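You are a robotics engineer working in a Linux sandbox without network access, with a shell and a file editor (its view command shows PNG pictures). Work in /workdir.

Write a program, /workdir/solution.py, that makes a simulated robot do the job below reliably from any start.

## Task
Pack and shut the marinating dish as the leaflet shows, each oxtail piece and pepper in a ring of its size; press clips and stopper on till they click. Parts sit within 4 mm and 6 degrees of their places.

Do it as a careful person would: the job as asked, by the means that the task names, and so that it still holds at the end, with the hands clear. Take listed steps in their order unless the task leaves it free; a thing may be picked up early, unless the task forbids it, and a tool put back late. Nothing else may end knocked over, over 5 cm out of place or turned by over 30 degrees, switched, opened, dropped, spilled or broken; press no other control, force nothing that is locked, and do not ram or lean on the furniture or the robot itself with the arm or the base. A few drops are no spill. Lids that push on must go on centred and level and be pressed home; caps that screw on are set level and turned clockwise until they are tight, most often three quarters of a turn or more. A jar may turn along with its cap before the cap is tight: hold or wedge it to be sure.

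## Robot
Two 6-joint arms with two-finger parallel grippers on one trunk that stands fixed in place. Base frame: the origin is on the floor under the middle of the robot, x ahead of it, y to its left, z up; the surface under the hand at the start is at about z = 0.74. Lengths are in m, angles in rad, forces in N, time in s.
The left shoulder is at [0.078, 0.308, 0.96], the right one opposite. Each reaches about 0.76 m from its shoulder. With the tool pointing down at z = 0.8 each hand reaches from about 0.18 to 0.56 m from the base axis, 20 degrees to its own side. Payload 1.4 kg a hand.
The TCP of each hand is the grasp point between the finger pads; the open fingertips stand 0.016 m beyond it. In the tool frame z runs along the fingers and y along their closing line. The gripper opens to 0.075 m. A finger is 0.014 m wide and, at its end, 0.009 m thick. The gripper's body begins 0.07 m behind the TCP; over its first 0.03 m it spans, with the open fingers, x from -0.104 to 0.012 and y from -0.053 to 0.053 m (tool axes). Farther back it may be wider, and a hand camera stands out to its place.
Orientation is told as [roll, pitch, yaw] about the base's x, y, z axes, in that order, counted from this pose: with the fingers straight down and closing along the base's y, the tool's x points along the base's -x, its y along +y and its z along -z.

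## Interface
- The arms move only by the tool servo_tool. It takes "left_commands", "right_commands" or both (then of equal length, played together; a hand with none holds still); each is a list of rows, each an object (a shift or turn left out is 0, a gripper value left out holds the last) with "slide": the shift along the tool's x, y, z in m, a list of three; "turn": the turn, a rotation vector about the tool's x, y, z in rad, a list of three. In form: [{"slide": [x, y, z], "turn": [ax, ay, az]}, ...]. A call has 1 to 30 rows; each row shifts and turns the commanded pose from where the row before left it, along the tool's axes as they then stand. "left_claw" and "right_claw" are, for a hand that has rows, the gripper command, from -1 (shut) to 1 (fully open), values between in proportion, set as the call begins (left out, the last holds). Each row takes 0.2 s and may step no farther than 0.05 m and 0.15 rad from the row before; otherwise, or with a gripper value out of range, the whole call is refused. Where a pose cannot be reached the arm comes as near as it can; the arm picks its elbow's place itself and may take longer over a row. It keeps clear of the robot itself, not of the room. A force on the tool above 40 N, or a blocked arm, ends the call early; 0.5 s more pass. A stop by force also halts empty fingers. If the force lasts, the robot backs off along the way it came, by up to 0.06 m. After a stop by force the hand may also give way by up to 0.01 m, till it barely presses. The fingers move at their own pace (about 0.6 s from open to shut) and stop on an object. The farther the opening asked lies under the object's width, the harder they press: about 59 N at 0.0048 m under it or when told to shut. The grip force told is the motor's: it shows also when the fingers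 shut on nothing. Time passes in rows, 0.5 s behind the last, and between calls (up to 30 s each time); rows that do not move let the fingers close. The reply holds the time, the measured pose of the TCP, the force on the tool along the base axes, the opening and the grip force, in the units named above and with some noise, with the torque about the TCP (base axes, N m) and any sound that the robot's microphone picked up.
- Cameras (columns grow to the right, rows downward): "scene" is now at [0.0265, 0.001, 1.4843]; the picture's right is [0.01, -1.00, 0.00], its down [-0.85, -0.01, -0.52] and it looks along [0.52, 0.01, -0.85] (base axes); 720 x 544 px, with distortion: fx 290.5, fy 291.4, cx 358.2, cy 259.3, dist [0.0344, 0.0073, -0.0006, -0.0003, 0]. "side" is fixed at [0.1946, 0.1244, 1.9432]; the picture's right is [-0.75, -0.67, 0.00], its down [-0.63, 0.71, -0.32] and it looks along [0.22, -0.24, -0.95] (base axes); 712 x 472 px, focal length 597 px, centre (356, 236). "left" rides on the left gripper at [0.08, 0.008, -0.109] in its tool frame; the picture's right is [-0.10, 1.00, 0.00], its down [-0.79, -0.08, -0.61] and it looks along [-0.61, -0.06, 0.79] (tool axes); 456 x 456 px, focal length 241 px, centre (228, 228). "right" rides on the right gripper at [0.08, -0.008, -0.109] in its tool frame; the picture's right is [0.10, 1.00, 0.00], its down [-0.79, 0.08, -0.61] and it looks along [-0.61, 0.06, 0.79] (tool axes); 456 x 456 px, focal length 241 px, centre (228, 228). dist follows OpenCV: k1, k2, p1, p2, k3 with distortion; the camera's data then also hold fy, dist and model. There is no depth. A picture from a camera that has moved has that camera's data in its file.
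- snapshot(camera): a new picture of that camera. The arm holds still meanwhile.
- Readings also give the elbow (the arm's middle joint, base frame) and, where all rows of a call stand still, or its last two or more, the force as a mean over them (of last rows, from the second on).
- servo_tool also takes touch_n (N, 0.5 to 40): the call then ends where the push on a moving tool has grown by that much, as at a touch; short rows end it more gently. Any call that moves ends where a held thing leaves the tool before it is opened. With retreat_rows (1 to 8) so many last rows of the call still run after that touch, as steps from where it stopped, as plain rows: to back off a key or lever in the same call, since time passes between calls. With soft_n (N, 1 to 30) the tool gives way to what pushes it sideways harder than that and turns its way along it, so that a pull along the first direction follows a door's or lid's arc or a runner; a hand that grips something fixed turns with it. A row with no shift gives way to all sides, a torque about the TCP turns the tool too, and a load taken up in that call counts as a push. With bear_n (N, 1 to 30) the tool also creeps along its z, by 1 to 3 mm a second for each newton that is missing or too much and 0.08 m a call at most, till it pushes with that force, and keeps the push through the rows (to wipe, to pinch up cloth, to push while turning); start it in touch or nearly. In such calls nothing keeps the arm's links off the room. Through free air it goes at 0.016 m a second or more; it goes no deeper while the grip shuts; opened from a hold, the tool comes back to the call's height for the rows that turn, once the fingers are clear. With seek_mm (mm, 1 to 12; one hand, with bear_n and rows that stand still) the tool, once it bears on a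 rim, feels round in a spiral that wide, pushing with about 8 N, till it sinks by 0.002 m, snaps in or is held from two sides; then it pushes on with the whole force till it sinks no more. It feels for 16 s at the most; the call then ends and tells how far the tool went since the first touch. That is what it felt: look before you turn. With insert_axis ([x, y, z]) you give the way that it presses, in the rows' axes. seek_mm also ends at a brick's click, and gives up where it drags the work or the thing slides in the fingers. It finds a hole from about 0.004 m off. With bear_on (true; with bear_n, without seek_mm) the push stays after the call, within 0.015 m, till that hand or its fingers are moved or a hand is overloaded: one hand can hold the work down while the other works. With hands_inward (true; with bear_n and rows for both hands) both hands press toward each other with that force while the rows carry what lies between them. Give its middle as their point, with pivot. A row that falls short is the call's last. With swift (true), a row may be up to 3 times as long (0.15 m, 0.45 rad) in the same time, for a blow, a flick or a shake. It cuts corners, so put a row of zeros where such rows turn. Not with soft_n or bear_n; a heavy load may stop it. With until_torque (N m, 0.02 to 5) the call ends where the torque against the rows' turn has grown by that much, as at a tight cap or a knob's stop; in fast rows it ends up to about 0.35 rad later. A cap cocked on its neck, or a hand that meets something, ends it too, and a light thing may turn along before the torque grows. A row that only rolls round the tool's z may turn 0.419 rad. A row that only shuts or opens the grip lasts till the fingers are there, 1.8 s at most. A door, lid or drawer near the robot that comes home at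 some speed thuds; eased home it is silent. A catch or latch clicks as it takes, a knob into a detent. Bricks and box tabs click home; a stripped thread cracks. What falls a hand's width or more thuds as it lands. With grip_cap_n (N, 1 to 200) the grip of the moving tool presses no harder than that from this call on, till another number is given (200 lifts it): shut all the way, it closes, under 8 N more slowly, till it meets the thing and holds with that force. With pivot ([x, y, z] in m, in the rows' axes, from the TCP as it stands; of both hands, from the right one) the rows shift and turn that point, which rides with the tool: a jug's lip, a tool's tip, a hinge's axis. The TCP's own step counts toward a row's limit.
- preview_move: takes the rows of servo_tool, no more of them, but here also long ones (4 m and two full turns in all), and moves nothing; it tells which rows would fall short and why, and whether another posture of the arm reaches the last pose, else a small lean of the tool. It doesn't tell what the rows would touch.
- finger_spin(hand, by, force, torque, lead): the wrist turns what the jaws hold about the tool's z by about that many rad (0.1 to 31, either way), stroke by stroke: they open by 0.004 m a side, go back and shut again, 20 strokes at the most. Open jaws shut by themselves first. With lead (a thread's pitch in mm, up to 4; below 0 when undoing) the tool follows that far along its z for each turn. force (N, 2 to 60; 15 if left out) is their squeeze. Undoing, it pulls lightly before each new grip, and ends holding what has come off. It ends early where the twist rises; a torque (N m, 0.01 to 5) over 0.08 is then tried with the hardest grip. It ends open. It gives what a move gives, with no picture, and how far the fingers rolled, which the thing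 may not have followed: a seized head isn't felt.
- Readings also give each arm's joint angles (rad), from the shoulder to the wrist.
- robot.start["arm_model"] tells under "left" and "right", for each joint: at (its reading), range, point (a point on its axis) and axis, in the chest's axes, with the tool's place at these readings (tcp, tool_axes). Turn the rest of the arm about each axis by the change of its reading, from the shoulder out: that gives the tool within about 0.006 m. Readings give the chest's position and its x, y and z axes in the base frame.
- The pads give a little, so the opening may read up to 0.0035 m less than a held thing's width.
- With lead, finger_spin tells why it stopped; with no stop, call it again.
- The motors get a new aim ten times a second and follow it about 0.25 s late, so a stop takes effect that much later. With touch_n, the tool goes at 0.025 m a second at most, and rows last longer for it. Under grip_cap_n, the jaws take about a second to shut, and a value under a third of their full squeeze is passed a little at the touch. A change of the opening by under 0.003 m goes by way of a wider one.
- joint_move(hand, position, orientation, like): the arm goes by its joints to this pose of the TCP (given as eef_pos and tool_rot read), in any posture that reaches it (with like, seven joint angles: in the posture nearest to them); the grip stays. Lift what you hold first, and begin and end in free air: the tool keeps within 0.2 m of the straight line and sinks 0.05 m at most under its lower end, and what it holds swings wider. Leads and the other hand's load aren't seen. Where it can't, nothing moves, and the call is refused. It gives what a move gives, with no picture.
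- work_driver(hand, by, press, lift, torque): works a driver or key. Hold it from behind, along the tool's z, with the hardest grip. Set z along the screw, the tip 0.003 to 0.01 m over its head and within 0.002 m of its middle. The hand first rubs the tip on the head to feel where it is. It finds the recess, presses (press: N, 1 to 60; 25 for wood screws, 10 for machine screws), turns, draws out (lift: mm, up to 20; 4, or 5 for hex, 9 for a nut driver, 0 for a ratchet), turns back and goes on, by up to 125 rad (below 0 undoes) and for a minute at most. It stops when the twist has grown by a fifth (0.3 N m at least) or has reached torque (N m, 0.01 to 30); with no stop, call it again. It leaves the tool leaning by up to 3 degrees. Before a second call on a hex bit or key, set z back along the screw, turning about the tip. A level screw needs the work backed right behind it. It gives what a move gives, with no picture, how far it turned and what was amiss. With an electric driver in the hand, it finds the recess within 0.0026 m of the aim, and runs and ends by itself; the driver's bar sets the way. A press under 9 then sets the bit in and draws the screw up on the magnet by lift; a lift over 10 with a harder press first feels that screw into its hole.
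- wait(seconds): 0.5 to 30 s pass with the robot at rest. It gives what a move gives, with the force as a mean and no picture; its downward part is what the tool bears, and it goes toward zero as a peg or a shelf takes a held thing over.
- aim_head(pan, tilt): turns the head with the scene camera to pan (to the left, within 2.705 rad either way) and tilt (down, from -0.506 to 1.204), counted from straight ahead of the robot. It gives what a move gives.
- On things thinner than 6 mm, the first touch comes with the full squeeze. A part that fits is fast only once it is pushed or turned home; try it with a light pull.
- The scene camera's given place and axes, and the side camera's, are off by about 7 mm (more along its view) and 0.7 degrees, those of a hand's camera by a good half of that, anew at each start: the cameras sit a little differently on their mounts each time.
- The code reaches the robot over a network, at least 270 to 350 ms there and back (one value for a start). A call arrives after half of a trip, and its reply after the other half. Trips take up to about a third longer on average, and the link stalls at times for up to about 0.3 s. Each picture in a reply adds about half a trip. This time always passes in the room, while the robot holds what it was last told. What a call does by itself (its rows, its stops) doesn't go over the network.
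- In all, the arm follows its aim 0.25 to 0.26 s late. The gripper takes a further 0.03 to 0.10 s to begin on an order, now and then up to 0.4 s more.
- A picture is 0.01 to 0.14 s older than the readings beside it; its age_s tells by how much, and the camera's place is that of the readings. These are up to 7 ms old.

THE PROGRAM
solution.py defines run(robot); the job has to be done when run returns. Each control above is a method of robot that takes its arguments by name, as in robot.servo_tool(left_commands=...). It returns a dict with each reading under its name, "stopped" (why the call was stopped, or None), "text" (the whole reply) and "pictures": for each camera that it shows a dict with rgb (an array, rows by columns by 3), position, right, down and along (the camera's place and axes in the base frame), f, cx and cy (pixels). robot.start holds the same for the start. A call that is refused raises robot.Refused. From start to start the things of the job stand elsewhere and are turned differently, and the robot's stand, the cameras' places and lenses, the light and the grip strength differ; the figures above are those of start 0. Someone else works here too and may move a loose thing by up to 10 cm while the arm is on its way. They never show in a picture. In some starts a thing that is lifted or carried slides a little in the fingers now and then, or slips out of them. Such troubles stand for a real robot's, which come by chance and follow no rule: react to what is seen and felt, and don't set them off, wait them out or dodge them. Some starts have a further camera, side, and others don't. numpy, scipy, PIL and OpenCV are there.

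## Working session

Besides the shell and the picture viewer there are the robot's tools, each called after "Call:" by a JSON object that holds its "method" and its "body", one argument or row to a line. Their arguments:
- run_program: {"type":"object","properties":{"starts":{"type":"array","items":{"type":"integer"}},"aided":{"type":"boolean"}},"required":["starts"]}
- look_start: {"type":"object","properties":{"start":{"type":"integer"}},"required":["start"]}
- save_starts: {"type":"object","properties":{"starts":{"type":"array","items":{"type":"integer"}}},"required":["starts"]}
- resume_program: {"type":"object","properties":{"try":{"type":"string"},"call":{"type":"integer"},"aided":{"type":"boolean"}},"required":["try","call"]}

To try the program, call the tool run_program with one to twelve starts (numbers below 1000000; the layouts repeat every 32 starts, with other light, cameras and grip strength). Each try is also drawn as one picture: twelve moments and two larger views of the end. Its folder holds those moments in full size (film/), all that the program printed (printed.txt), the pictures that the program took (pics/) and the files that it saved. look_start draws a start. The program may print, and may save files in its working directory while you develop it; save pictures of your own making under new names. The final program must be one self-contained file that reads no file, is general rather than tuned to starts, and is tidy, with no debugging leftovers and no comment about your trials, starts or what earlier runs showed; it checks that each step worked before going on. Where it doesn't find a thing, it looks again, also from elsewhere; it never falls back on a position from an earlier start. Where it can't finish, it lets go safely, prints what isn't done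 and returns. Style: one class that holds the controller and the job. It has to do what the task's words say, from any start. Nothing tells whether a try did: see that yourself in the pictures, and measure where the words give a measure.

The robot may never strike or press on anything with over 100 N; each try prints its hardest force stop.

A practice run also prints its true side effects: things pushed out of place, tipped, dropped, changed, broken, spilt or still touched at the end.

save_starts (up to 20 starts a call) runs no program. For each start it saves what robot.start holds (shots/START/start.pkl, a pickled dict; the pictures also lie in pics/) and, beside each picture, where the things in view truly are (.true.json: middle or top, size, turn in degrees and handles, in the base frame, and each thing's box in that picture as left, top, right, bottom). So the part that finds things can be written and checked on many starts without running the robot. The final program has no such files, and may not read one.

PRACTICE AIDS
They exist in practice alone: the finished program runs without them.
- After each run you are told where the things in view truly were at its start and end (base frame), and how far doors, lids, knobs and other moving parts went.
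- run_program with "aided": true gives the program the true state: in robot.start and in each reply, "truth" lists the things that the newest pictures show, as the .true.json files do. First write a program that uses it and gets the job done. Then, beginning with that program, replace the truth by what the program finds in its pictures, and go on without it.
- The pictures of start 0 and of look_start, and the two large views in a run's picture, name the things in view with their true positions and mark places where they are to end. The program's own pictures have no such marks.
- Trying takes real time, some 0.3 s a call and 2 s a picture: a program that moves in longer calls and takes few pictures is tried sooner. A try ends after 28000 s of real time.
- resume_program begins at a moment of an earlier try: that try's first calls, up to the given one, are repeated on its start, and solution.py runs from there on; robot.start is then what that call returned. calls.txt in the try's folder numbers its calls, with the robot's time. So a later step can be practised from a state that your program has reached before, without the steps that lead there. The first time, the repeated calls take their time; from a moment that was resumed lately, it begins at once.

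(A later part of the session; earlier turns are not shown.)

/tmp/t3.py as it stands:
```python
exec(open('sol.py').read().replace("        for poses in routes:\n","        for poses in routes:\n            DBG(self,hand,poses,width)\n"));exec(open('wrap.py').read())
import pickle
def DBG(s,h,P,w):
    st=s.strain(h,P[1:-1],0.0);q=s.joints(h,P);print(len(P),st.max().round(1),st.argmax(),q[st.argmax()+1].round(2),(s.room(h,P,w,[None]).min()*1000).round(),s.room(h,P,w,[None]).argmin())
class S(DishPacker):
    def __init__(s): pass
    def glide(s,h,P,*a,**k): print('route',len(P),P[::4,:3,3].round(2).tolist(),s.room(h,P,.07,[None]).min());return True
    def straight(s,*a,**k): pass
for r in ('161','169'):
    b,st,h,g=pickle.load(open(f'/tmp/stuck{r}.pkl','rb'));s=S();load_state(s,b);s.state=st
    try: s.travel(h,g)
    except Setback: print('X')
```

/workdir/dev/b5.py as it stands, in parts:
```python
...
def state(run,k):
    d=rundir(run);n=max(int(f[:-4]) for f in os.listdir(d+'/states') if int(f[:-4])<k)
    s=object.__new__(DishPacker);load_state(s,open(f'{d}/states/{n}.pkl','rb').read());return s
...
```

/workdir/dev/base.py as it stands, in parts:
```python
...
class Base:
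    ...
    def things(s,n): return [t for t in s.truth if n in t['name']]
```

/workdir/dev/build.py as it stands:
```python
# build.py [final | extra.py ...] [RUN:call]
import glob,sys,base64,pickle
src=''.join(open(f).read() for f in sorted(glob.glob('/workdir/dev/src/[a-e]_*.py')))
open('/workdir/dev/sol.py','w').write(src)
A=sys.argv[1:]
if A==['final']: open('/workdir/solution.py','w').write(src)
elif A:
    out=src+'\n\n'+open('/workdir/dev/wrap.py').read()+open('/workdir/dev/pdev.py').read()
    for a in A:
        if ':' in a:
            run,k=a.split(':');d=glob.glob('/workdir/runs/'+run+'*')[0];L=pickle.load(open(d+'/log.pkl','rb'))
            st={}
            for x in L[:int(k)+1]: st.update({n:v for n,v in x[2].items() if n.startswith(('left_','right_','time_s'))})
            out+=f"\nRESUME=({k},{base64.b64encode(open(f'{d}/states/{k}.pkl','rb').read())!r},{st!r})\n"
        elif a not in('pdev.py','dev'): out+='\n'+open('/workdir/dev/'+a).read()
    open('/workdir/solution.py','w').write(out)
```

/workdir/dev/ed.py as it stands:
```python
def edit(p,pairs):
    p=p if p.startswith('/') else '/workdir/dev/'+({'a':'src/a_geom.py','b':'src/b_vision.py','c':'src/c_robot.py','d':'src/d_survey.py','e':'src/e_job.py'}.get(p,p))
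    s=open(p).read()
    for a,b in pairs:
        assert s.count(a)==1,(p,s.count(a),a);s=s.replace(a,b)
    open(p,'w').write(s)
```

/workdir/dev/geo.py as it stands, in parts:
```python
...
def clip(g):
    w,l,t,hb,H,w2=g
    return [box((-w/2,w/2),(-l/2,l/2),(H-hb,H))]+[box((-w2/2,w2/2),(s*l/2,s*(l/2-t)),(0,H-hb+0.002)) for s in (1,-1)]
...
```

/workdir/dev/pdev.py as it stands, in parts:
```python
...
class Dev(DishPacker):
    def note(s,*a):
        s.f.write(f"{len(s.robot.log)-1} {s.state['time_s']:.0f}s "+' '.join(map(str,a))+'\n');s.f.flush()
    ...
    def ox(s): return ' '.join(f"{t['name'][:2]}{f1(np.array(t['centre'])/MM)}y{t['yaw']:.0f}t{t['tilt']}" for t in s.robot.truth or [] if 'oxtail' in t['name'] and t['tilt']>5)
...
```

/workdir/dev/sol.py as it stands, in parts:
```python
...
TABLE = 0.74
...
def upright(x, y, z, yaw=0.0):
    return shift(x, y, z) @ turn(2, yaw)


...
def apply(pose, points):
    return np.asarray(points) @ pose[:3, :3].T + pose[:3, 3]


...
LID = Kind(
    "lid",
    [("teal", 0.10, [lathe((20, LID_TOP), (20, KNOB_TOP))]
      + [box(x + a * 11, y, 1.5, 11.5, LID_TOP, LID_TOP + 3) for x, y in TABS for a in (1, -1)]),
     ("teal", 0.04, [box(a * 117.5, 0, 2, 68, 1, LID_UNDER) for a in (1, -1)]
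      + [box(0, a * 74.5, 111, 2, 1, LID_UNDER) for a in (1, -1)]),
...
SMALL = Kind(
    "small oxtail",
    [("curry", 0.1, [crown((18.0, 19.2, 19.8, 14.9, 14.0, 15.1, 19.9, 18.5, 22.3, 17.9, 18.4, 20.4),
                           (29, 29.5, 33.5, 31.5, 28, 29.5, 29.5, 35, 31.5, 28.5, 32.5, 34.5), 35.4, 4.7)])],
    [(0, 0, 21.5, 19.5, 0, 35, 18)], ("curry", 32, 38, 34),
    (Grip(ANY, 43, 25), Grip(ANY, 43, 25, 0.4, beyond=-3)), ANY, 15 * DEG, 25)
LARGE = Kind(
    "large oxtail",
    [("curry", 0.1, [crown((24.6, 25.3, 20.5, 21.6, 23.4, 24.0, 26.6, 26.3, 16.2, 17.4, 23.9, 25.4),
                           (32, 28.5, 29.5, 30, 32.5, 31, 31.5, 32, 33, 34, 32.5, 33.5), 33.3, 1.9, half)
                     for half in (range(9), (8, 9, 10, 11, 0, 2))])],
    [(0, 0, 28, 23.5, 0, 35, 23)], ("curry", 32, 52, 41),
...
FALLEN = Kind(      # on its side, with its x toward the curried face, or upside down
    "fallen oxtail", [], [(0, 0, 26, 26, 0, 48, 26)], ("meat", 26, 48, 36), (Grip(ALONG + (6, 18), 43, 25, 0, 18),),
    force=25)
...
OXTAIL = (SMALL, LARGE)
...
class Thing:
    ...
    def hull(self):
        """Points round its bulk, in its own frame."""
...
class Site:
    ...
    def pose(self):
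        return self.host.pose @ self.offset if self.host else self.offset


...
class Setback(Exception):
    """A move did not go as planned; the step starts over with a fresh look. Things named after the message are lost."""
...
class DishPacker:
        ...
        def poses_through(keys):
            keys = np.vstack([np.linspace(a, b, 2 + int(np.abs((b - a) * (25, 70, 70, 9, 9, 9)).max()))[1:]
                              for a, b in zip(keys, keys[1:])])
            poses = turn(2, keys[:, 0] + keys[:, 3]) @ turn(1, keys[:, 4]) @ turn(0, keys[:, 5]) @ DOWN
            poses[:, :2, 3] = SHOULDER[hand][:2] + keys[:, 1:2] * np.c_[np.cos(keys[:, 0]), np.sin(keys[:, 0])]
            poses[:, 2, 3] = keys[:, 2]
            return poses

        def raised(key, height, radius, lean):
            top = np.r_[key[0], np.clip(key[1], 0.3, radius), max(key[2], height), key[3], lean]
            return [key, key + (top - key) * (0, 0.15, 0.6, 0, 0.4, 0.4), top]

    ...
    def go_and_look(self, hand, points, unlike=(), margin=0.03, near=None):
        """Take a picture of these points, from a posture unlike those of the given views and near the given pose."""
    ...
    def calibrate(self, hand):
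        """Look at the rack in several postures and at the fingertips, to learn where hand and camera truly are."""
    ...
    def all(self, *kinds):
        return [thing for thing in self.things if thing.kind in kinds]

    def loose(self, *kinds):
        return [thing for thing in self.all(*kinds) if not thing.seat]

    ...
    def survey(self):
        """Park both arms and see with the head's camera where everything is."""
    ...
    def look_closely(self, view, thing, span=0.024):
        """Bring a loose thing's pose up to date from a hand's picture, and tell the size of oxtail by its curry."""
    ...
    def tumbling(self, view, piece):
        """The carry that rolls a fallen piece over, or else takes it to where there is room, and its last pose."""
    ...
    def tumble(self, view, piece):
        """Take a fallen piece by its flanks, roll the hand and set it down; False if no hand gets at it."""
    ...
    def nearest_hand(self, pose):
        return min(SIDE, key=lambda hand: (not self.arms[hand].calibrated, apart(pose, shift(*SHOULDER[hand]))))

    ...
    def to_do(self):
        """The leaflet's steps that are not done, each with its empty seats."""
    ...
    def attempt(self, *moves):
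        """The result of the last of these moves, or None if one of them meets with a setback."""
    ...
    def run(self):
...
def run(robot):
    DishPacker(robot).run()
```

```bash
cd /workdir/dev; cat > /tmp/e1.py <<'E'
from ed import edit
edit('c',[('''        def raised(key, height, radius, lean):
            top = np.r_[key[0], np.clip(key[1], 0.3, radius), max(key[2], height), key[3], lean]
''','''        def raised(key, height, radius, leaning):
            top = np.r_[key[0], np.clip(key[1], 0.3, radius), max(key[2], height), key[3], leaning[4:]]
'''),
('''        routes += [poses_through(raised(first, height, radius, leans[0]) + raised(last, height, radius, leans[1])[::-1])
                   for leans in ((first[4:], last[4:]), [(first + last)[4:] / 2] * 2)
''','''        routes += [poses_through(raised(first, height, radius, rising) + raised(last, height, radius, sinking)[::-1])
                   for rising, sinking in ((first, last), (last, last), (first, first))
''')])
E
PYTHONPATH=.:$PYTHONPATH python /tmp/e1.py; python build.py; PYTHONPATH=.:$PYTHONPATH python /tmp/t3.py | grep -E "route|X"
cat > p24.py <<'E'
def probe(s):
    rng=np.random.default_rng(int(abs(s.state['left_eef_pos'][0])*1e6))
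    def body(kind):
        s.attempt(lambda: s.arms['left'].calibrated or s.calibrate('left'))
        view=s.survey();c=s.loose(kind)
        places=DishPacker.resting_places
        def some(*a):
            P=[q for q in places(s,*a) if q[0].pose()[1,3]<.46];P=[q for q in P if (q[0].pose()[2,3]<TABLE+.002)==wood] or P;return [P[i] for i in rng.permutation(len(P))[:4]]
        wood=rng.random()<.6;s.resting_places=some
        try:
            for i in rng.permutation(len(c)):
                t=c[i];s.things.remove(t);ok=None
                for yaw in rng.uniform(0,6.28,4):
                    p=Thing(FALLEN,upright(*t.pose[:3,3],yaw));s.things.append(p)
                    cost=s.tumbling(view,p)[0].cost;s.things.remove(p)
                    if cost<29: ok=yaw;break
                s.things.append(t)
                if ok is None: continue
                s.look_closely(s.go_and_look(s.nearest_hand(t.pose),apply(t.pose,t.hull())),t)
                s.things.remove(t);p=Thing(FALLEN,upright(*t.pose[:3,3],ok))
                s.things.append(p);s.note("TOPPLE",t.kind.name)
                if s.tumble(view,p): s.things.remove(p);break
                s.things.remove(p);s.things.append(t)
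        finally: del s.resting_places
        s.survey();s.note('STATE',len(s.all(*OXTAIL)),s.ox())
    todo=[SMALL,LARGE];adv=s.advance
    def advance():
        kind=s.to_do()[0][0]
        if kind is LID: s.note('RESULT',s.ox());return False
        if kind in todo and len(s.loose(kind))<=(2 if kind is SMALL else 3):
            todo.remove(kind);body(kind);raise Setback('dev topple')
        return adv()
    s.advance=advance;s.run()
Dev.probe=probe
E
python build.py p24.py
```

```text
route 51 [[0.36, 0.29, 0.84], [0.36, 0.29, 0.88], [0.36, 0.32, 0.89], [0.35, 0.37, 0.9], [0.34, 0.41, 0.91], [0.32, 0.46, 0.91], [0.29, 0.49, 0.92], [0.26, 0.53, 0.93], [0.22, 0.56, 0.93], [0.17, 0.58, 0.94], [0.13, 0.59, 0.95], [0.08, 0.6, 0.95], [0.03, 0.6, 0.96]] 0.03193658680354999
route 32 [[0.3, 0.51, 0.84], [0.3, 0.51, 0.88], [0.27, 0.53, 0.9], [0.23, 0.56, 0.91], [0.19, 0.58, 0.92], [0.14, 0.59, 0.93], [0.09, 0.6, 0.95], [0.05, 0.6, 0.96]] 0.008734669300667186
```

Call:
{"method": "run_program", "body": {
  "starts": [161,167,169,133,170,171,173,174,175,176],
  "aided": true
}}

```text
start 161: the program crashed; ended at 10 s after 4 calls; force stops 0; side effects: none; picture: runs/054_start161/film.png
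truly, at the start (base frame, m): marinating dish middle [0.408, -0.2, 0.77], turned -90.0 degrees; marinating rack middle [0.549, 0.1, 0.761], turned -90.0 degrees; large curried oxtail piece middle [0.392, 0.174, 0.761], turned -70.0 degrees; large curried oxtail piece middle [0.392, 0.099, 0.761], turned -3.0 degrees; large curried oxtail piece middle [0.322, 0.068, 0.761], turned 4.0 degrees; large curried oxtail piece middle [0.478, 0.292, 0.757], turned -95.0 degrees; small curried oxtail piece middle [0.398, 0.302, 0.757], turned 13.0 degrees; small curried oxtail piece middle [0.392, 0.023, 0.761], turned -3.0 degrees; scotch bonnet pepper middle [0.286, -0.147, 0.756], turned 50.0 degrees; scotch bonnet pepper middle [0.553, -0.158, 0.756], turned -100.0 degrees; marinating lid middle [0.409, -0.561, 0.757], turned 92.0 degrees; lid clip middle [0.561, -0.081, 0.751], turned -46.0 degrees; lid clip middle [0.529, -0.238, 0.751], turned -69.0 degrees; lid clip middle [0.611, -0.195, 0.751], turned -107.0 degrees; lid clip middle [0.536, -0.323, 0.751], turned 11.0 degrees; vent stopper middle [0.604, -0.345, 0.752], turned 51.0 degrees
truly, at the end (base frame, m): marinating dish middle [0.408, -0.2, 0.77], turned -90.0 degrees; marinating rack middle [0.549, 0.1, 0.761], turned -90.0 degrees; large curried oxtail piece middle [0.392, 0.174, 0.761], turned -70.0 degrees; large curried oxtail piece middle [0.392, 0.099, 0.761], turned -3.0 degrees; large curried oxtail piece middle [0.322, 0.068, 0.761], turned 4.0 degrees; large curried oxtail piece middle [0.478, 0.292, 0.757], turned -95.0 degrees; small curried oxtail piece middle [0.398, 0.302, 0.757], turned 13.0 degrees; small curried oxtail piece middle [0.392, 0.023, 0.761], turned -3.0 degrees;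 scotch bonnet pepper middle [0.286, -0.147, 0.756], turned 50.0 degrees; scotch bonnet pepper middle [0.553, -0.158, 0.756], turned -100.0 degrees; marinating lid middle [0.409, -0.561, 0.757], turned 92.0 degrees; lid clip middle [0.561, -0.081, 0.751], turned -46.0 degrees; lid clip middle [0.529, -0.238, 0.751], turned -69.0 degrees; lid clip middle [0.611, -0.195, 0.751], turned -107.0 degrees; lid clip middle [0.536, -0.323, 0.751], turned 11.0 degrees; vent stopper middle [0.604, -0.345, 0.752], turned 51.0 degrees
Traceback (most recent call last):
  File "solution.py", line 2413, in run
    try: s.probe() if hasattr(s,'probe') else s.run()
         ~~~~~~~^^
  File "solution.py", line 2450, in probe
    s.advance=advance;s.run()
                      ~~~~~^^
  File "solution.py", line 2241, in run
    busy = self.attempt(self.advance) if busy else self.attempt(self.let_go, self.survey, self.advance)
                                                   ~~~~~~~~~~~~^^^^^^^^^^^^^^^^^^^^^^^^^^^^^^^^^^^^^^^^
  File "solution.py", line 2396, in attempt
    return super().attempt(*map(wrapped,moves))
           ~~~~~~~~~~~~~~~^^^^^^^^^^^^^^^^^^^^^
  File "solution.py", line 2231, in attempt
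    return [move() for move in moves][-1]
            ~~~~^^
  File "solution.py", line 2391, in f
    try: return m()
                ~^^
  File "solution.py", line 2449, in advance
    return adv()
  File "solution.py", line 2369, in advance
    _os.makedirs('states',exist_ok=True);open(f'states/{len(s.robot.log)-1}.pkl','wb').write(dump_state(s));return super().advance()
                                                                                             ~~~~~~~~~~^^^
  File "solution.py", line 2289, in dump_state
    return _pk.dumps(enc({k:v for k,v in vars(s).items() if k not in ('robot','state','f')},{}))
           ~~~~~~~~~^^^^^^^^^^^^^^^^^^^^^^^^^^^^^^^^^^^^^^^^^^^^^^^^^^^^^^^^^^^^^^^^^^^^^^^^^^^^
AttributeError: Can't get local object 'probe.<locals>.advance'

start 167: the program crashed; ended at 11 s after 4 calls; force stops 0; side effects: none; picture: runs/054_start167/film.png
truly, at the start (base frame, m): marinating dish middle [0.4, -0.228, 0.77], turned -92.0 degrees; marinating rack middle [0.603, 0.151, 0.761], turned -83.0 degrees; large curried oxtail piece middle [0.391, 0.171, 0.761], turned -94.0 degrees; large curried oxtail piece middle [0.446, 0.078, 0.761], turned -7.0 degrees; large curried oxtail piece middle [0.373, 0.009, 0.761], turned 60.0 degrees; large curried oxtail piece middle [0.442, 0.295, 0.757], turned 91.0 degrees; small curried oxtail piece middle [0.375, 0.086, 0.761], turned -74.0 degrees; small curried oxtail piece middle [0.44, 0.003, 0.761], turned -7.0 degrees; scotch bonnet pepper middle [0.633, -0.039, 0.756], turned -171.0 degrees; scotch bonnet pepper middle [0.538, -0.266, 0.756], turned -68.0 degrees; marinating lid middle [0.581, -0.61, 0.757], turned -80.0 degrees; lid clip middle [0.671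, -0.213, 0.751], turned -10.0 degrees; lid clip middle [0.613, -0.126, 0.751], turned -114.0 degrees; lid clip middle [0.573, -0.387, 0.751], turned -37.0 degrees; lid clip middle [0.526, -0.071, 0.751], turned 98.0 degrees; vent stopper middle [0.554, -0.206, 0.752], turned 83.0 degrees
truly, at the end (base frame, m): marinating dish middle [0.4, -0.228, 0.77], turned -92.0 degrees; marinating rack middle [0.603, 0.151, 0.761], turned -83.0 degrees; large curried oxtail piece middle [0.391, 0.171, 0.761], turned -94.0 degrees; large curried oxtail piece middle [0.446, 0.078, 0.761], turned -7.0 degrees; large curried oxtail piece middle [0.373, 0.009, 0.761], turned 60.0 degrees; large curried oxtail piece middle [0.442, 0.295, 0.757], turned 91.0 degrees; small curried oxtail piece middle [0.375, 0.086, 0.761], turned -74.0 degrees; small curried oxtail piece middle [0.44, 0.003, 0.761], turned -7.0 degrees; scotch bonnet pepper middle [0.633, -0.039, 0.756], turned -171.0 degrees; scotch bonnet pepper middle [0.538, -0.266, 0.756], turned -68.0 degrees; marinating lid middle [0.581, -0.61, 0.757], turned -80.0 degrees; lid clip middle [0.671, -0.213, 0.751], turned -10.0 degrees; lid clip middle [0.613, -0.126, 0.751], turned -114.0 degrees; lid clip middle [0.573, -0.387, 0.751], turned -37.0 degrees; lid clip middle [0.526, -0.071, 0.751], turned 98.0 degrees; vent stopper middle [0.554, -0.206, 0.752], turned 83.0 degrees
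Traceback (most recent call last):
  File "solution.py", line 2413, in run
    try: s.probe() if hasattr(s,'probe') else s.run()
         ~~~~~~~^^
  File "solution.py", line 2450, in probe
    s.advance=advance;s.run()
                      ~~~~~^^
  File "solution.py", line 2241, in run
    busy = self.attempt(self.advance) if busy else self.attempt(self.let_go, self.survey, self.advance)
                                                   ~~~~~~~~~~~~^^^^^^^^^^^^^^^^^^^^^^^^^^^^^^^^^^^^^^^^
  File "solution.py", line 2396, in attempt
    return super().attempt(*map(wrapped,moves))
           ~~~~~~~~~~~~~~~^^^^^^^^^^^^^^^^^^^^^
  File "solution.py", line 2231, in attempt
    return [move() for move in moves][-1]
            ~~~~^^
  File "solution.py", line 2391, in f
    try: return m()
                ~^^
  File "solution.py", line 2449, in advance
    return adv()
  File "solution.py", line 2369, in advance
    _os.makedirs('states',exist_ok=True);open(f'states/{len(s.robot.log)-1}.pkl','wb').write(dump_state(s));return super().advance()
                                                                                             ~~~~~~~~~~^^^
  File "solution.py", line 2289, in dump_state
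    return _pk.dumps(enc({k:v for k,v in vars(s).items() if k not in ('robot','state','f')},{}))
           ~~~~~~~~~^^^^^^^^^^^^^^^^^^^^^^^^^^^^^^^^^^^^^^^^^^^^^^^^^^^^^^^^^^^^^^^^^^^^^^^^^^^^
AttributeError: Can't get local object 'probe.<locals>.advance'

start 169: the program crashed; ended at 11 s after 4 calls; force stops 0; side effects: none; picture: runs/054_start169/film.png
truly, at the start (base frame, m): marinating dish middle [0.375, -0.069, 0.77], turned -94.0 degrees; marinating rack middle [0.556, 0.326, 0.761], turned -75.0 degrees; large curried oxtail piece middle [0.337, 0.309, 0.761], turned -100.0 degrees; large curried oxtail piece middle [0.381, 0.237, 0.761], turned -3.0 degrees; large curried oxtail piece middle [0.314, 0.162, 0.761], turned 64.0 degrees; large curried oxtail piece middle [0.375, 0.432, 0.757], turned -126.0 degrees; small curried oxtail piece middle [0.269, 0.44, 0.757], turned -162.0 degrees; small curried oxtail piece middle [0.381, 0.162, 0.761], turned -3.0 degrees; scotch bonnet pepper middle [0.596, -0.048, 0.756], turned -72.0 degrees; scotch bonnet pepper middle [0.573, 0.135, 0.756], turned -151.0 degrees; marinating lid middle [0.453, -0.333, 0.757], turned 1.0 degrees; lid clip middle [0.507, -0.059, 0.751], turned 47.0 degrees; lid clip middle [0.494, 0.139, 0.751], turned 21.0 degrees; lid clip middle [0.517, -0.184, 0.751], turned -171.0 degrees; lid clip middle [0.563, -0.132, 0.751], turned -131.0 degrees; vent stopper middle [0.587, -0.189, 0.752], turned -149.0 degrees
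truly, at the end (base frame, m): marinating dish middle [0.375, -0.069, 0.77], turned -94.0 degrees; marinating rack middle [0.556, 0.326, 0.761], turned -75.0 degrees; large curried oxtail piece middle [0.337, 0.309, 0.761], turned -100.0 degrees; large curried oxtail piece middle [0.381, 0.237, 0.761], turned -3.0 degrees; large curried oxtail piece middle [0.314, 0.162, 0.761], turned 64.0 degrees; large curried oxtail piece middle [0.375, 0.432, 0.757], turned -126.0 degrees; small curried oxtail piece middle [0.269, 0.44, 0.757], turned -162.0 degrees; small curried oxtail piece middle [0.381, 0.162, 0.761], turned -3.0 degrees; scotch bonnet pepper middle [0.596, -0.048, 0.756], turned -72.0 degrees; scotch bonnet pepper middle [0.573, 0.135, 0.756], turned -151.0 degrees; marinating lid middle [0.453, -0.333, 0.757], turned 1.0 degrees; lid clip middle [0.507, -0.059, 0.751], turned 47.0 degrees; lid clip middle [0.494, 0.139, 0.751], turned 21.0 degrees; lid clip middle [0.517, -0.184, 0.751], turned -171.0 degrees; lid clip middle [0.563, -0.132, 0.751], turned -131.0 degrees; vent stopper middle [0.587, -0.189, 0.752], turned -149.0 degrees
Traceback (most recent call last):
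  File "solution.py", line 2413, in run
    try: s.probe() if hasattr(s,'probe') else s.run()
         ~~~~~~~^^
  File "solution.py", line 2450, in probe
    s.advance=advance;s.run()
                      ~~~~~^^
  File "solution.py", line 2241, in run
    busy = self.attempt(self.advance) if busy else self.attempt(self.let_go, self.survey, self.advance)
                                                   ~~~~~~~~~~~~^^^^^^^^^^^^^^^^^^^^^^^^^^^^^^^^^^^^^^^^
  File "solution.py", line 2396, in attempt
    return super().attempt(*map(wrapped,moves))
           ~~~~~~~~~~~~~~~^^^^^^^^^^^^^^^^^^^^^
  File "solution.py", line 2231, in attempt
    return [move() for move in moves][-1]
            ~~~~^^
  File "solution.py", line 2391, in f
    try: return m()
                ~^^
  File "solution.py", line 2449, in advance
    return adv()
  File "solution.py", line 2369, in advance
    _os.makedirs('states',exist_ok=True);open(f'states/{len(s.robot.log)-1}.pkl','wb').write(dump_state(s));return super().advance()
                                                                                             ~~~~~~~~~~^^^
  File "solution.py", line 2289, in dump_state
    return _pk.dumps(enc({k:v for k,v in vars(s).items() if k not in ('robot','state','f')},{}))
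           ~~~~~~~~~^^^^^^^^^^^^^^^^^^^^^^^^^^^^^^^^^^^^^^^^^^^^^^^^^^^^^^^^^^^^^^^^^^^^^^^^^^^^
AttributeError: Can't get local object 'probe.<locals>.advance'

start 133: the program crashed; ended at 11 s after 4 calls; force stops 0; side effects: none; picture: runs/054_start133/film.png
truly, at the start (base frame, m): marinating dish middle [0.355, -0.1, 0.77], turned -90.0 degrees; marinating rack middle [0.503, 0.197, 0.761], turned -93.0 degrees; large curried oxtail piece middle [0.354, 0.275, 0.761], turned -70.0 degrees; large curried oxtail piece middle [0.276, 0.175, 0.761], turned -38.0 degrees; large curried oxtail piece middle [0.383, 0.366, 0.757], turned 171.0 degrees; large curried oxtail piece middle [0.286, 0.275, 0.761], turned 131.0 degrees; small curried oxtail piece middle [0.494, -0.081, 0.757], turned 49.0 degrees; small curried oxtail piece middle [0.354, 0.124, 0.761], turned -3.0 degrees; scotch bonnet pepper middle [0.505, 0.041, 0.756], turned -99.0 degrees; scotch bonnet pepper middle [0.228, -0.044, 0.756], turned -82.0 degrees; marinating lid middle [0.384, -0.44, 0.757], turned 35.0 degrees; lid clip middle [0.229, -0.192, 0.751], turned 42.0 degrees; lid clip middle [0.492, -0.239, 0.751], turned 48.0 degrees; lid clip middle [0.507, -0.163, 0.751], turned -37.0 degrees; lid clip middle [0.486, -0.006, 0.751], turned 92.0 degrees; vent stopper middle [0.567, -0.075, 0.752], turned -46.0 degrees
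truly, at the end (base frame, m): marinating dish middle [0.355, -0.1, 0.77], turned -90.0 degrees; marinating rack middle [0.503, 0.197, 0.761], turned -93.0 degrees; large curried oxtail piece middle [0.354, 0.275, 0.761], turned -70.0 degrees; large curried oxtail piece middle [0.276, 0.175, 0.761], turned -38.0 degrees; large curried oxtail piece middle [0.383, 0.366, 0.757], turned 171.0 degrees; large curried oxtail piece middle [0.286, 0.275, 0.761], turned 131.0 degrees; small curried oxtail piece middle [0.494, -0.081, 0.757], turned 49.0 degrees; small curried oxtail piece middle [0.354, 0.124, 0.761], turned -3.0 degrees; scotch bonnet pepper middle [0.505, 0.041, 0.756], turned -99.0 degrees; scotch bonnet pepper middle [0.228, -0.044, 0.756], turned -82.0 degrees; marinating lid middle [0.384, -0.44, 0.757], turned 35.0 degrees; lid clip middle [0.229, -0.192, 0.751], turned 42.0 degrees; lid clip middle [0.492, -0.239, 0.751], turned 48.0 degrees; lid clip middle [0.507, -0.163, 0.751], turned -37.0 degrees; lid clip middle [0.486, -0.006, 0.751], turned 92.0 degrees; vent stopper middle [0.567, -0.075, 0.752], turned -46.0 degrees
Traceback (most recent call last):
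  File "solution.py", line 2413, in run
    try: s.probe() if hasattr(s,'probe') else s.run()
         ~~~~~~~^^
  File "solution.py", line 2450, in probe
    s.advance=advance;s.run()
                      ~~~~~^^
  File "solution.py", line 2241, in run
    busy = self.attempt(self.advance) if busy else self.attempt(self.let_go, self.survey, self.advance)
                                                   ~~~~~~~~~~~~^^^^^^^^^^^^^^^^^^^^^^^^^^^^^^^^^^^^^^^^
  File "solution.py", line 2396, in attempt
    return super().attempt(*map(wrapped,moves))
           ~~~~~~~~~~~~~~~^^^^^^^^^^^^^^^^^^^^^
  File "solution.py", line 2231, in attempt
    return [move() for move in moves][-1]
            ~~~~^^
  File "solution.py", line 2391, in f
    try: return m()
                ~^^
  File "solution.py", line 2449, in advance
    return adv()
  File "solution.py", line 2369, in advance
    _os.makedirs('states',exist_ok=True);open(f'states/{len(s.robot.log)-1}.pkl','wb').write(dump_state(s));return super().advance()
                                                                                             ~~~~~~~~~~^^^
  File "solution.py", line 2289, in dump_state
    return _pk.dumps(enc({k:v for k,v in vars(s).items() if k not in ('robot','state','f')},{}))
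           ~~~~~~~~~^^^^^^^^^^^^^^^^^^^^^^^^^^^^^^^^^^^^^^^^^^^^^^^^^^^^^^^^^^^^^^^^^^^^^^^^^^^^
AttributeError: Can't get local object 'probe.<locals>.advance'

start 170: the program crashed; ended at 12 s after 4 calls; force stops 0; side effects: none; picture: runs/054_start170/film.png
truly, at the start (base frame, m): marinating dish middle [0.405, -0.25, 0.77], turned -90.0 degrees; marinating rack middle [0.67, 0.1, 0.761], turned -153.0 degrees; large curried oxtail piece middle [0.42, 0.05, 0.761], turned 15.0 degrees; large curried oxtail piece middle [0.456, 0.247, 0.757], turned -14.0 degrees; large curried oxtail piece middle [0.336, -0.025, 0.761], turned 64.0 degrees; large curried oxtail piece middle [0.336, 0.125, 0.761], turned 131.0 degrees; small curried oxtail piece middle [0.332, 0.051, 0.761], turned -70.0 degrees; small curried oxtail piece middle [0.28, -0.161, 0.757], turned -165.0 degrees; scotch bonnet pepper middle [0.539, -0.091, 0.756], turned 25.0 degrees; scotch bonnet pepper middle [0.602, -0.055, 0.756], turned 65.0 degrees; marinating lid middle [0.464, -0.628, 0.757], turned 121.0 degrees; lid clip middle [0.596, -0.39, 0.751], turned -11.0 degrees; lid clip middle [0.545, -0.187, 0.751], turned 47.0 degrees; lid clip middle [0.6, -0.21, 0.751], turned -103.0 degrees; lid clip middle [0.533, -0.408, 0.751], turned -74.0 degrees; vent stopper middle [0.568, -0.306, 0.752], turned -144.0 degrees
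truly, at the end (base frame, m): marinating dish middle [0.405, -0.25, 0.77], turned -90.0 degrees; marinating rack middle [0.67, 0.1, 0.761], turned -153.0 degrees; large curried oxtail piece middle [0.42, 0.05, 0.761], turned 15.0 degrees; large curried oxtail piece middle [0.456, 0.247, 0.757], turned -14.0 degrees; large curried oxtail piece middle [0.336, -0.025, 0.761], turned 64.0 degrees; large curried oxtail piece middle [0.336, 0.125, 0.761], turned 131.0 degrees; small curried oxtail piece middle [0.332, 0.051, 0.761], turned -70.0 degrees; small curried oxtail piece middle [0.28, -0.161, 0.757], turned -165.0 degrees; scotch bonnet pepper middle [0.539, -0.091, 0.756], turned 25.0 degrees; scotch bonnet pepper middle [0.602, -0.055, 0.756], turned 65.0 degrees; marinating lid middle [0.464, -0.628, 0.757], turned 121.0 degrees; lid clip middle [0.596, -0.39, 0.751], turned -11.0 degrees; lid clip middle [0.545, -0.187, 0.751], turned 47.0 degrees; lid clip middle [0.6, -0.21, 0.751], turned -103.0 degrees; lid clip middle [0.533, -0.408, 0.751], turned -74.0 degrees; vent stopper middle [0.568, -0.306, 0.752], turned -144.0 degrees
Traceback (most recent call last):
  File "solution.py", line 2413, in run
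    try: s.probe() if hasattr(s,'probe') else s.run()
         ~~~~~~~^^
  File "solution.py", line 2450, in probe
    s.advance=advance;s.run()
                      ~~~~~^^
  File "solution.py", line 2241, in run
    busy = self.attempt(self.advance) if busy else self.attempt(self.let_go, self.survey, self.advance)
                                                   ~~~~~~~~~~~~^^^^^^^^^^^^^^^^^^^^^^^^^^^^^^^^^^^^^^^^
  File "solution.py", line 2396, in attempt
    return super().attempt(*map(wrapped,moves))
           ~~~~~~~~~~~~~~~^^^^^^^^^^^^^^^^^^^^^
  File "solution.py", line 2231, in attempt
    return [move() for move in moves][-1]
            ~~~~^^
  File "solution.py", line 2391, in f
    try: return m()
                ~^^
  File "solution.py", line 2449, in advance
    return adv()
  File "solution.py", line 2369, in advance
    _os.makedirs('states',exist_ok=True);open(f'states/{len(s.robot.log)-1}.pkl','wb').write(dump_state(s));return super().advance()
                                                                                             ~~~~~~~~~~^^^
  File "solution.py", line 2289, in dump_state
    return _pk.dumps(enc({k:v for k,v in vars(s).items() if k not in ('robot','state','f')},{}))
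           ~~~~~~~~~^^^^^^^^^^^^^^^^^^^^^^^^^^^^^^^^^^^^^^^^^^^^^^^^^^^^^^^^^^^^^^^^^^^^^^^^^^^^
AttributeError: Can't get local object 'probe.<locals>.advance'

start 171: the program crashed; ended at 12 s after 4 calls; force stops 0; side effects: none; picture: runs/054_start171/film.png
truly, at the start (base frame, m): marinating dish middle [0.355, -0.1, 0.77], turned -90.0 degrees; marinating rack middle [0.526, 0.239, 0.761], turned -92.0 degrees; large curried oxtail piece middle [0.361, 0.276, 0.761], turned -69.0 degrees; large curried oxtail piece middle [0.373, 0.405, 0.757], turned 177.0 degrees; large curried oxtail piece middle [0.287, 0.14, 0.761], turned 105.0 degrees; large curried oxtail piece middle [0.289, 0.23, 0.761], turned -1.0 degrees; small curried oxtail piece middle [0.218, 0.013, 0.757], turned 164.0 degrees; small curried oxtail piece middle [0.364, 0.126, 0.761], turned -2.0 degrees; scotch bonnet pepper middle [0.539, 0.034, 0.756], turned -65.0 degrees; scotch bonnet pepper middle [0.507, -0.069, 0.756], turned 67.0 degrees; marinating lid middle [0.396, -0.476, 0.757], turned -98.0 degrees; lid clip middle [0.514, -0.215, 0.751], turned -179.0 degrees; lid clip middle [0.487, -0.158, 0.751], turned -92.0 degrees; lid clip middle [0.566, -0.197, 0.751], turned 146.0 degrees; lid clip middle [0.41, -0.28, 0.751], turned 98.0 degrees; vent stopper middle [0.544, -0.148, 0.752], turned 170.0 degrees
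truly, at the end (base frame, m): marinating dish middle [0.355, -0.1, 0.77], turned -90.0 degrees; marinating rack middle [0.526, 0.239, 0.761], turned -92.0 degrees; large curried oxtail piece middle [0.361, 0.276, 0.761], turned -69.0 degrees; large curried oxtail piece middle [0.373, 0.405, 0.757], turned 177.0 degrees; large curried oxtail piece middle [0.287, 0.14, 0.761], turned 105.0 degrees; large curried oxtail piece middle [0.289, 0.23, 0.761], turned -1.0 degrees; small curried oxtail piece middle [0.218, 0.013, 0.757], turned 164.0 degrees; small curried oxtail piece middle [0.364, 0.126, 0.761], turned -2.0 degrees; scotch bonnet pepper middle [0.539, 0.034, 0.756], turned -65.0 degrees; scotch bonnet pepper middle [0.507, -0.069, 0.756], turned 67.0 degrees; marinating lid middle [0.396, -0.476, 0.757], turned -98.0 degrees; lid clip middle [0.514, -0.215, 0.751], turned -179.0 degrees; lid clip middle [0.487, -0.158, 0.751], turned -92.0 degrees; lid clip middle [0.566, -0.197, 0.751], turned 146.0 degrees; lid clip middle [0.41, -0.28, 0.751], turned 98.0 degrees; vent stopper middle [0.544, -0.148, 0.752], turned 170.0 degrees
Traceback (most recent call last):
  File "solution.py", line 2413, in run
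    try: s.probe() if hasattr(s,'probe') else s.run()
         ~~~~~~~^^
  File "solution.py", line 2450, in probe
    s.advance=advance;s.run()
                      ~~~~~^^
  File "solution.py", line 2241, in run
    busy = self.attempt(self.advance) if busy else self.attempt(self.let_go, self.survey, self.advance)
                                                   ~~~~~~~~~~~~^^^^^^^^^^^^^^^^^^^^^^^^^^^^^^^^^^^^^^^^
  File "solution.py", line 2396, in attempt
    return super().attempt(*map(wrapped,moves))
           ~~~~~~~~~~~~~~~^^^^^^^^^^^^^^^^^^^^^
  File "solution.py", line 2231, in attempt
    return [move() for move in moves][-1]
            ~~~~^^
  File "solution.py", line 2391, in f
    try: return m()
                ~^^
  File "solution.py", line 2449, in advance
    return adv()
  File "solution.py", line 2369, in advance
    _os.makedirs('states',exist_ok=True);open(f'states/{len(s.robot.log)-1}.pkl','wb').write(dump_state(s));return super().advance()
                                                                                             ~~~~~~~~~~^^^
  File "solution.py", line 2289, in dump_state
    return _pk.dumps(enc({k:v for k,v in vars(s).items() if k not in ('robot','state','f')},{}))
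           ~~~~~~~~~^^^^^^^^^^^^^^^^^^^^^^^^^^^^^^^^^^^^^^^^^^^^^^^^^^^^^^^^^^^^^^^^^^^^^^^^^^^^
AttributeError: Can't get local object 'probe.<locals>.advance'

start 173: the program crashed; ended at 12 s after 4 calls; force stops 0; side effects: none; picture: runs/054_start173/film.png
truly, at the start (base frame, m): marinating dish middle [0.354, -0.221, 0.77], turned -91.0 degrees; marinating rack middle [0.507, 0.127, 0.761], turned -91.0 degrees; large curried oxtail piece middle [0.298, 0.285, 0.757], turned -85.0 degrees; large curried oxtail piece middle [0.354, 0.082, 0.761], turned -1.0 degrees; large curried oxtail piece middle [0.289, 0.005, 0.761], turned 66.0 degrees; large curried oxtail piece middle [0.339, 0.158, 0.761], turned -85.0 degrees; small curried oxtail piece middle [0.423, 0.29, 0.757], turned 159.0 degrees; small curried oxtail piece middle [0.357, 0.006, 0.761], turned -1.0 degrees; scotch bonnet pepper middle [0.491, -0.236, 0.756], turned -56.0 degrees; scotch bonnet pepper middle [0.504, -0.064, 0.756], turned -133.0 degrees; marinating lid middle [0.339, -0.573, 0.757], turned 9.0 degrees; lid clip middle [0.563, -0.201, 0.751], turned -9.0 degrees; lid clip middle [0.439, -0.423, 0.751], turned 16.0 degrees; lid clip middle [0.237, -0.121, 0.751], turned -15.0 degrees; lid clip middle [0.529, -0.385, 0.751], turned 148.0 degrees; vent stopper middle [0.557, -0.105, 0.752], turned 165.0 degrees
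truly, at the end (base frame, m): marinating dish middle [0.354, -0.221, 0.77], turned -91.0 degrees; marinating rack middle [0.507, 0.127, 0.761], turned -91.0 degrees; large curried oxtail piece middle [0.298, 0.285, 0.757], turned -85.0 degrees; large curried oxtail piece middle [0.354, 0.082, 0.761], turned -1.0 degrees; large curried oxtail piece middle [0.289, 0.005, 0.761], turned 66.0 degrees; large curried oxtail piece middle [0.339, 0.158, 0.761], turned -85.0 degrees; small curried oxtail piece middle [0.423, 0.29, 0.757], turned 159.0 degrees; small curried oxtail piece middle [0.357, 0.006, 0.761], turned -1.0 degrees; scotch bonnet pepper middle [0.491, -0.236, 0.756], turned -56.0 degrees; scotch bonnet pepper middle [0.504, -0.064, 0.756], turned -133.0 degrees; marinating lid middle [0.339, -0.573, 0.757], turned 9.0 degrees; lid clip middle [0.563, -0.201, 0.751], turned -9.0 degrees; lid clip middle [0.439, -0.423, 0.751], turned 16.0 degrees; lid clip middle [0.237, -0.121, 0.751], turned -15.0 degrees; lid clip middle [0.529, -0.385, 0.751], turned 148.0 degrees; vent stopper middle [0.557, -0.105, 0.752], turned 165.0 degrees
Traceback (most recent call last):
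  File "solution.py", line 2413, in run
    try: s.probe() if hasattr(s,'probe') else s.run()
         ~~~~~~~^^
  File "solution.py", line 2450, in probe
    s.advance=advance;s.run()
                      ~~~~~^^
  File "solution.py", line 2241, in run
    busy = self.attempt(self.advance) if busy else self.attempt(self.let_go, self.survey, self.advance)
                                                   ~~~~~~~~~~~~^^^^^^^^^^^^^^^^^^^^^^^^^^^^^^^^^^^^^^^^
  File "solution.py", line 2396, in attempt
    return super().attempt(*map(wrapped,moves))
           ~~~~~~~~~~~~~~~^^^^^^^^^^^^^^^^^^^^^
  File "solution.py", line 2231, in attempt
    return [move() for move in moves][-1]
            ~~~~^^
  File "solution.py", line 2391, in f
    try: return m()
                ~^^
  File "solution.py", line 2449, in advance
    return adv()
  File "solution.py", line 2369, in advance
    _os.makedirs('states',exist_ok=True);open(f'states/{len(s.robot.log)-1}.pkl','wb').write(dump_state(s));return super().advance()
                                                                                             ~~~~~~~~~~^^^
  File "solution.py", line 2289, in dump_state
    return _pk.dumps(enc({k:v for k,v in vars(s).items() if k not in ('robot','state','f')},{}))
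           ~~~~~~~~~^^^^^^^^^^^^^^^^^^^^^^^^^^^^^^^^^^^^^^^^^^^^^^^^^^^^^^^^^^^^^^^^^^^^^^^^^^^^
AttributeError: Can't get local object 'probe.<locals>.advance'

start 174: the program crashed; ended at 11 s after 4 calls; force stops 0; side effects: none; picture: runs/054_start174/film.png
truly, at the start (base frame, m): marinating dish middle [0.339, -0.223, 0.77], turned -84.0 degrees; marinating rack middle [0.579, 0.173, 0.761], turned 76.0 degrees; large curried oxtail piece middle [0.33, 0.273, 0.757], turned -169.0 degrees; large curried oxtail piece middle [0.374, 0.08, 0.761], turned -12.0 degrees; large curried oxtail piece middle [0.296, 0.017, 0.761], turned 55.0 degrees; large curried oxtail piece middle [0.32, 0.166, 0.761], turned 122.0 degrees; small curried oxtail piece middle [0.304, 0.093, 0.761], turned -79.0 degrees; small curried oxtail piece middle [0.362, 0.006, 0.761], turned -12.0 degrees; scotch bonnet pepper middle [0.486, -0.038, 0.756], turned 37.0 degrees; scotch bonnet pepper middle [0.553, -0.148, 0.756], turned -168.0 degrees; marinating lid middle [0.377, -0.556, 0.757], turned 154.0 degrees; lid clip middle [0.501, -0.244, 0.751], turned -113.0 degrees; lid clip middle [0.547, -0.297, 0.751], turned -81.0 degrees; lid clip middle [0.526, -0.198, 0.751], turned 90.0 degrees; lid clip middle [0.484, -0.315, 0.751], turned -54.0 degrees; vent stopper middle [0.538, -0.353, 0.752], turned -117.0 degrees
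truly, at the end (base frame, m): marinating dish middle [0.339, -0.223, 0.77], turned -84.0 degrees; marinating rack middle [0.579, 0.173, 0.761], turned 76.0 degrees; large curried oxtail piece middle [0.33, 0.273, 0.757], turned -169.0 degrees; large curried oxtail piece middle [0.374, 0.08, 0.761], turned -12.0 degrees; large curried oxtail piece middle [0.296, 0.017, 0.761], turned 55.0 degrees; large curried oxtail piece middle [0.32, 0.166, 0.761], turned 122.0 degrees; small curried oxtail piece middle [0.304, 0.093, 0.761], turned -79.0 degrees; small curried oxtail piece middle [0.362, 0.006, 0.761], turned -12.0 degrees; scotch bonnet pepper middle [0.486, -0.038, 0.756], turned 37.0 degrees; scotch bonnet pepper middle [0.553, -0.148, 0.756], turned -168.0 degrees; marinating lid middle [0.377, -0.556, 0.757], turned 154.0 degrees; lid clip middle [0.501, -0.244, 0.751], turned -113.0 degrees; lid clip middle [0.547, -0.297, 0.751], turned -81.0 degrees; lid clip middle [0.526, -0.198, 0.751], turned 90.0 degrees; lid clip middle [0.484, -0.315, 0.751], turned -54.0 degrees; vent stopper middle [0.538, -0.353, 0.752], turned -117.0 degrees
Traceback (most recent call last):
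  File "solution.py", line 2413, in run
    try: s.probe() if hasattr(s,'probe') else s.run()
         ~~~~~~~^^
  File "solution.py", line 2450, in probe
    s.advance=advance;s.run()
                      ~~~~~^^
  File "solution.py", line 2241, in run
    busy = self.attempt(self.advance) if busy else self.attempt(self.let_go, self.survey, self.advance)
                                                   ~~~~~~~~~~~~^^^^^^^^^^^^^^^^^^^^^^^^^^^^^^^^^^^^^^^^
  File "solution.py", line 2396, in attempt
    return super().attempt(*map(wrapped,moves))
           ~~~~~~~~~~~~~~~^^^^^^^^^^^^^^^^^^^^^
  File "solution.py", line 2231, in attempt
    return [move() for move in moves][-1]
            ~~~~^^
  File "solution.py", line 2391, in f
    try: return m()
                ~^^
  File "solution.py", line 2449, in advance
    return adv()
  File "solution.py", line 2369, in advance
    _os.makedirs('states',exist_ok=True);open(f'states/{len(s.robot.log)-1}.pkl','wb').write(dump_state(s));return super().advance()
                                                                                             ~~~~~~~~~~^^^
  File "solution.py", line 2289, in dump_state
    return _pk.dumps(enc({k:v for k,v in vars(s).items() if k not in ('robot','state','f')},{}))
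           ~~~~~~~~~^^^^^^^^^^^^^^^^^^^^^^^^^^^^^^^^^^^^^^^^^^^^^^^^^^^^^^^^^^^^^^^^^^^^^^^^^^^^
AttributeError: Can't get local object 'probe.<locals>.advance'

start 175: the program crashed; ended at 10 s after 4 calls; force stops 0; side effects: none; picture: runs/054_start175/film.png
truly, at the start (base frame, m): marinating dish middle [0.465, -0.14, 0.77], turned -90.0 degrees; marinating rack middle [0.597, 0.159, 0.761], turned -89.0 degrees; large curried oxtail piece middle [0.44, 0.225, 0.761], turned -71.0 degrees; large curried oxtail piece middle [0.439, 0.15, 0.761], turned -4.0 degrees; large curried oxtail piece middle [0.371, 0.076, 0.761], turned 63.0 degrees; large curried oxtail piece middle [0.373, 0.226, 0.761], turned 130.0 degrees; small curried oxtail piece middle [0.431, 0.338, 0.757], turned -56.0 degrees; small curried oxtail piece middle [0.439, 0.074, 0.761], turned -4.0 degrees; scotch bonnet pepper middle [0.606, -0.01, 0.756], turned -174.0 degrees; scotch bonnet pepper middle [0.644, -0.143, 0.756], turned 125.0 degrees; marinating lid middle [0.498, -0.536, 0.757], turned -154.0 degrees; lid clip middle [0.63, -0.312, 0.751], turned -57.0 degrees; lid clip middle [0.559, -0.337, 0.751], turned 139.0 degrees; lid clip middle [0.333, -0.044, 0.751], turned 57.0 degrees; lid clip middle [0.645, -0.211, 0.751], turned -18.0 degrees; vent stopper middle [0.585, -0.242, 0.752], turned 104.0 degrees
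truly, at the end (base frame, m): marinating dish middle [0.465, -0.14, 0.77], turned -90.0 degrees; marinating rack middle [0.597, 0.159, 0.761], turned -89.0 degrees; large curried oxtail piece middle [0.44, 0.225, 0.761], turned -71.0 degrees; large curried oxtail piece middle [0.439, 0.15, 0.761], turned -4.0 degrees; large curried oxtail piece middle [0.371, 0.076, 0.761], turned 63.0 degrees; large curried oxtail piece middle [0.373, 0.226, 0.761], turned 130.0 degrees; small curried oxtail piece middle [0.431, 0.338, 0.757], turned -56.0 degrees; small curried oxtail piece middle [0.439, 0.074, 0.761], turned -4.0 degrees; scotch bonnet pepper middle [0.606, -0.01, 0.756], turned -174.0 degrees; scotch bonnet pepper middle [0.644, -0.143, 0.756], turned 125.0 degrees; marinating lid middle [0.498, -0.536, 0.757], turned -154.0 degrees; lid clip middle [0.63, -0.312, 0.751], turned -57.0 degrees; lid clip middle [0.559, -0.337, 0.751], turned 139.0 degrees; lid clip middle [0.333, -0.044, 0.751], turned 57.0 degrees; lid clip middle [0.645, -0.211, 0.751], turned -18.0 degrees; vent stopper middle [0.585, -0.242, 0.752], turned 104.0 degrees
Traceback (most recent call last):
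  File "solution.py", line 2413, in run
    try: s.probe() if hasattr(s,'probe') else s.run()
         ~~~~~~~^^
  File "solution.py", line 2450, in probe
    s.advance=advance;s.run()
                      ~~~~~^^
  File "solution.py", line 2241, in run
    busy = self.attempt(self.advance) if busy else self.attempt(self.let_go, self.survey, self.advance)
                                                   ~~~~~~~~~~~~^^^^^^^^^^^^^^^^^^^^^^^^^^^^^^^^^^^^^^^^
  File "solution.py", line 2396, in attempt
    return super().attempt(*map(wrapped,moves))
           ~~~~~~~~~~~~~~~^^^^^^^^^^^^^^^^^^^^^
  File "solution.py", line 2231, in attempt
    return [move() for move in moves][-1]
            ~~~~^^
  File "solution.py", line 2391, in f
    try: return m()
                ~^^
  File "solution.py", line 2449, in advance
    return adv()
  File "solution.py", line 2369, in advance
    _os.makedirs('states',exist_ok=True);open(f'states/{len(s.robot.log)-1}.pkl','wb').write(dump_state(s));return super().advance()
                                                                                             ~~~~~~~~~~^^^
  File "solution.py", line 2289, in dump_state
    return _pk.dumps(enc({k:v for k,v in vars(s).items() if k not in ('robot','state','f')},{}))
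           ~~~~~~~~~^^^^^^^^^^^^^^^^^^^^^^^^^^^^^^^^^^^^^^^^^^^^^^^^^^^^^^^^^^^^^^^^^^^^^^^^^^^^
AttributeError: Can't get local object 'probe.<locals>.advance'

start 176: the program crashed; ended at 11 s after 4 calls; force stops 0; side effects: none; picture: runs/054_start176/film.png
truly, at the start (base frame, m): marinating dish middle [0.318, -0.092, 0.77], turned -86.0 degrees; marinating rack middle [0.581, 0.262, 0.761], turned 96.0 degrees; large curried oxtail piece middle [0.364, 0.281, 0.761], turned -79.0 degrees; large curried oxtail piece middle [0.353, 0.206, 0.761], turned -12.0 degrees; large curried oxtail piece middle [0.275, 0.143, 0.761], turned 55.0 degrees; large curried oxtail piece middle [0.298, 0.292, 0.761], turned 122.0 degrees; small curried oxtail piece middle [0.52, 0.05, 0.757], turned -87.0 degrees; small curried oxtail piece middle [0.341, 0.132, 0.761], turned -12.0 degrees; scotch bonnet pepper middle [0.506, -0.095, 0.756], turned -21.0 degrees; scotch bonnet pepper middle [0.462, -0.229, 0.756], turned 0.0 degrees; marinating lid middle [0.408, -0.402, 0.757], turned -178.0 degrees; lid clip middle [0.45, -0.106, 0.751], turned -143.0 degrees; lid clip middle [0.456, 0.028, 0.751], turned -48.0 degrees; lid clip middle [0.54, 0.108, 0.751], turned -75.0 degrees; lid clip middle [0.484, -0.153, 0.751], turned 88.0 degrees; vent stopper middle [0.382, -0.286, 0.752], turned -154.0 degrees
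truly, at the end (base frame, m): marinating dish middle [0.318, -0.092, 0.77], turned -86.0 degrees; marinating rack middle [0.581, 0.262, 0.761], turned 96.0 degrees; large curried oxtail piece middle [0.364, 0.281, 0.761], turned -79.0 degrees; large curried oxtail piece middle [0.353, 0.206, 0.761], turned -12.0 degrees; large curried oxtail piece middle [0.275, 0.143, 0.761], turned 55.0 degrees; large curried oxtail piece middle [0.298, 0.292, 0.761], turned 122.0 degrees; small curried oxtail piece middle [0.52, 0.05, 0.757], turned -87.0 degrees; small curried oxtail piece middle [0.341, 0.132, 0.761], turned -12.0 degrees; scotch bonnet pepper middle [0.506, -0.095, 0.756], turned -21.0 degrees; scotch bonnet pepper middle [0.462, -0.229, 0.756], turned 0.0 degrees; marinating lid middle [0.408, -0.402, 0.757], turned -178.0 degrees; lid clip middle [0.45, -0.106, 0.751], turned -143.0 degrees; lid clip middle [0.456, 0.028, 0.751], turned -48.0 degrees; lid clip middle [0.54, 0.108, 0.751], turned -75.0 degrees; lid clip middle [0.484, -0.153, 0.751], turned 88.0 degrees; vent stopper middle [0.382, -0.286, 0.752], turned -154.0 degrees
Traceback (most recent call last):
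  File "solution.py", line 2413, in run
    try: s.probe() if hasattr(s,'probe') else s.run()
         ~~~~~~~^^
  File "solution.py", line 2450, in probe
    s.advance=advance;s.run()
                      ~~~~~^^
  File "solution.py", line 2241, in run
    busy = self.attempt(self.advance) if busy else self.attempt(self.let_go, self.survey, self.advance)
                                                   ~~~~~~~~~~~~^^^^^^^^^^^^^^^^^^^^^^^^^^^^^^^^^^^^^^^^
  File "solution.py", line 2396, in attempt
    return super().attempt(*map(wrapped,moves))
           ~~~~~~~~~~~~~~~^^^^^^^^^^^^^^^^^^^^^
  File "solution.py", line 2231, in attempt
    return [move() for move in moves][-1]
            ~~~~^^
  File "solution.py", line 2391, in f
    try: return m()
                ~^^
  File "solution.py", line 2449, in advance
    return adv()
  File "solution.py", line 2369, in advance
    _os.makedirs('states',exist_ok=True);open(f'states/{len(s.robot.log)-1}.pkl','wb').write(dump_state(s));return super().advance()
                                                                                             ~~~~~~~~~~^^^
  File "solution.py", line 2289, in dump_state
    return _pk.dumps(enc({k:v for k,v in vars(s).items() if k not in ('robot','state','f')},{}))
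           ~~~~~~~~~^^^^^^^^^^^^^^^^^^^^^^^^^^^^^^^^^^^^^^^^^^^^^^^^^^^^^^^^^^^^^^^^^^^^^^^^^^^^
AttributeError: Can't get local object 'probe.<locals>.advance'
```

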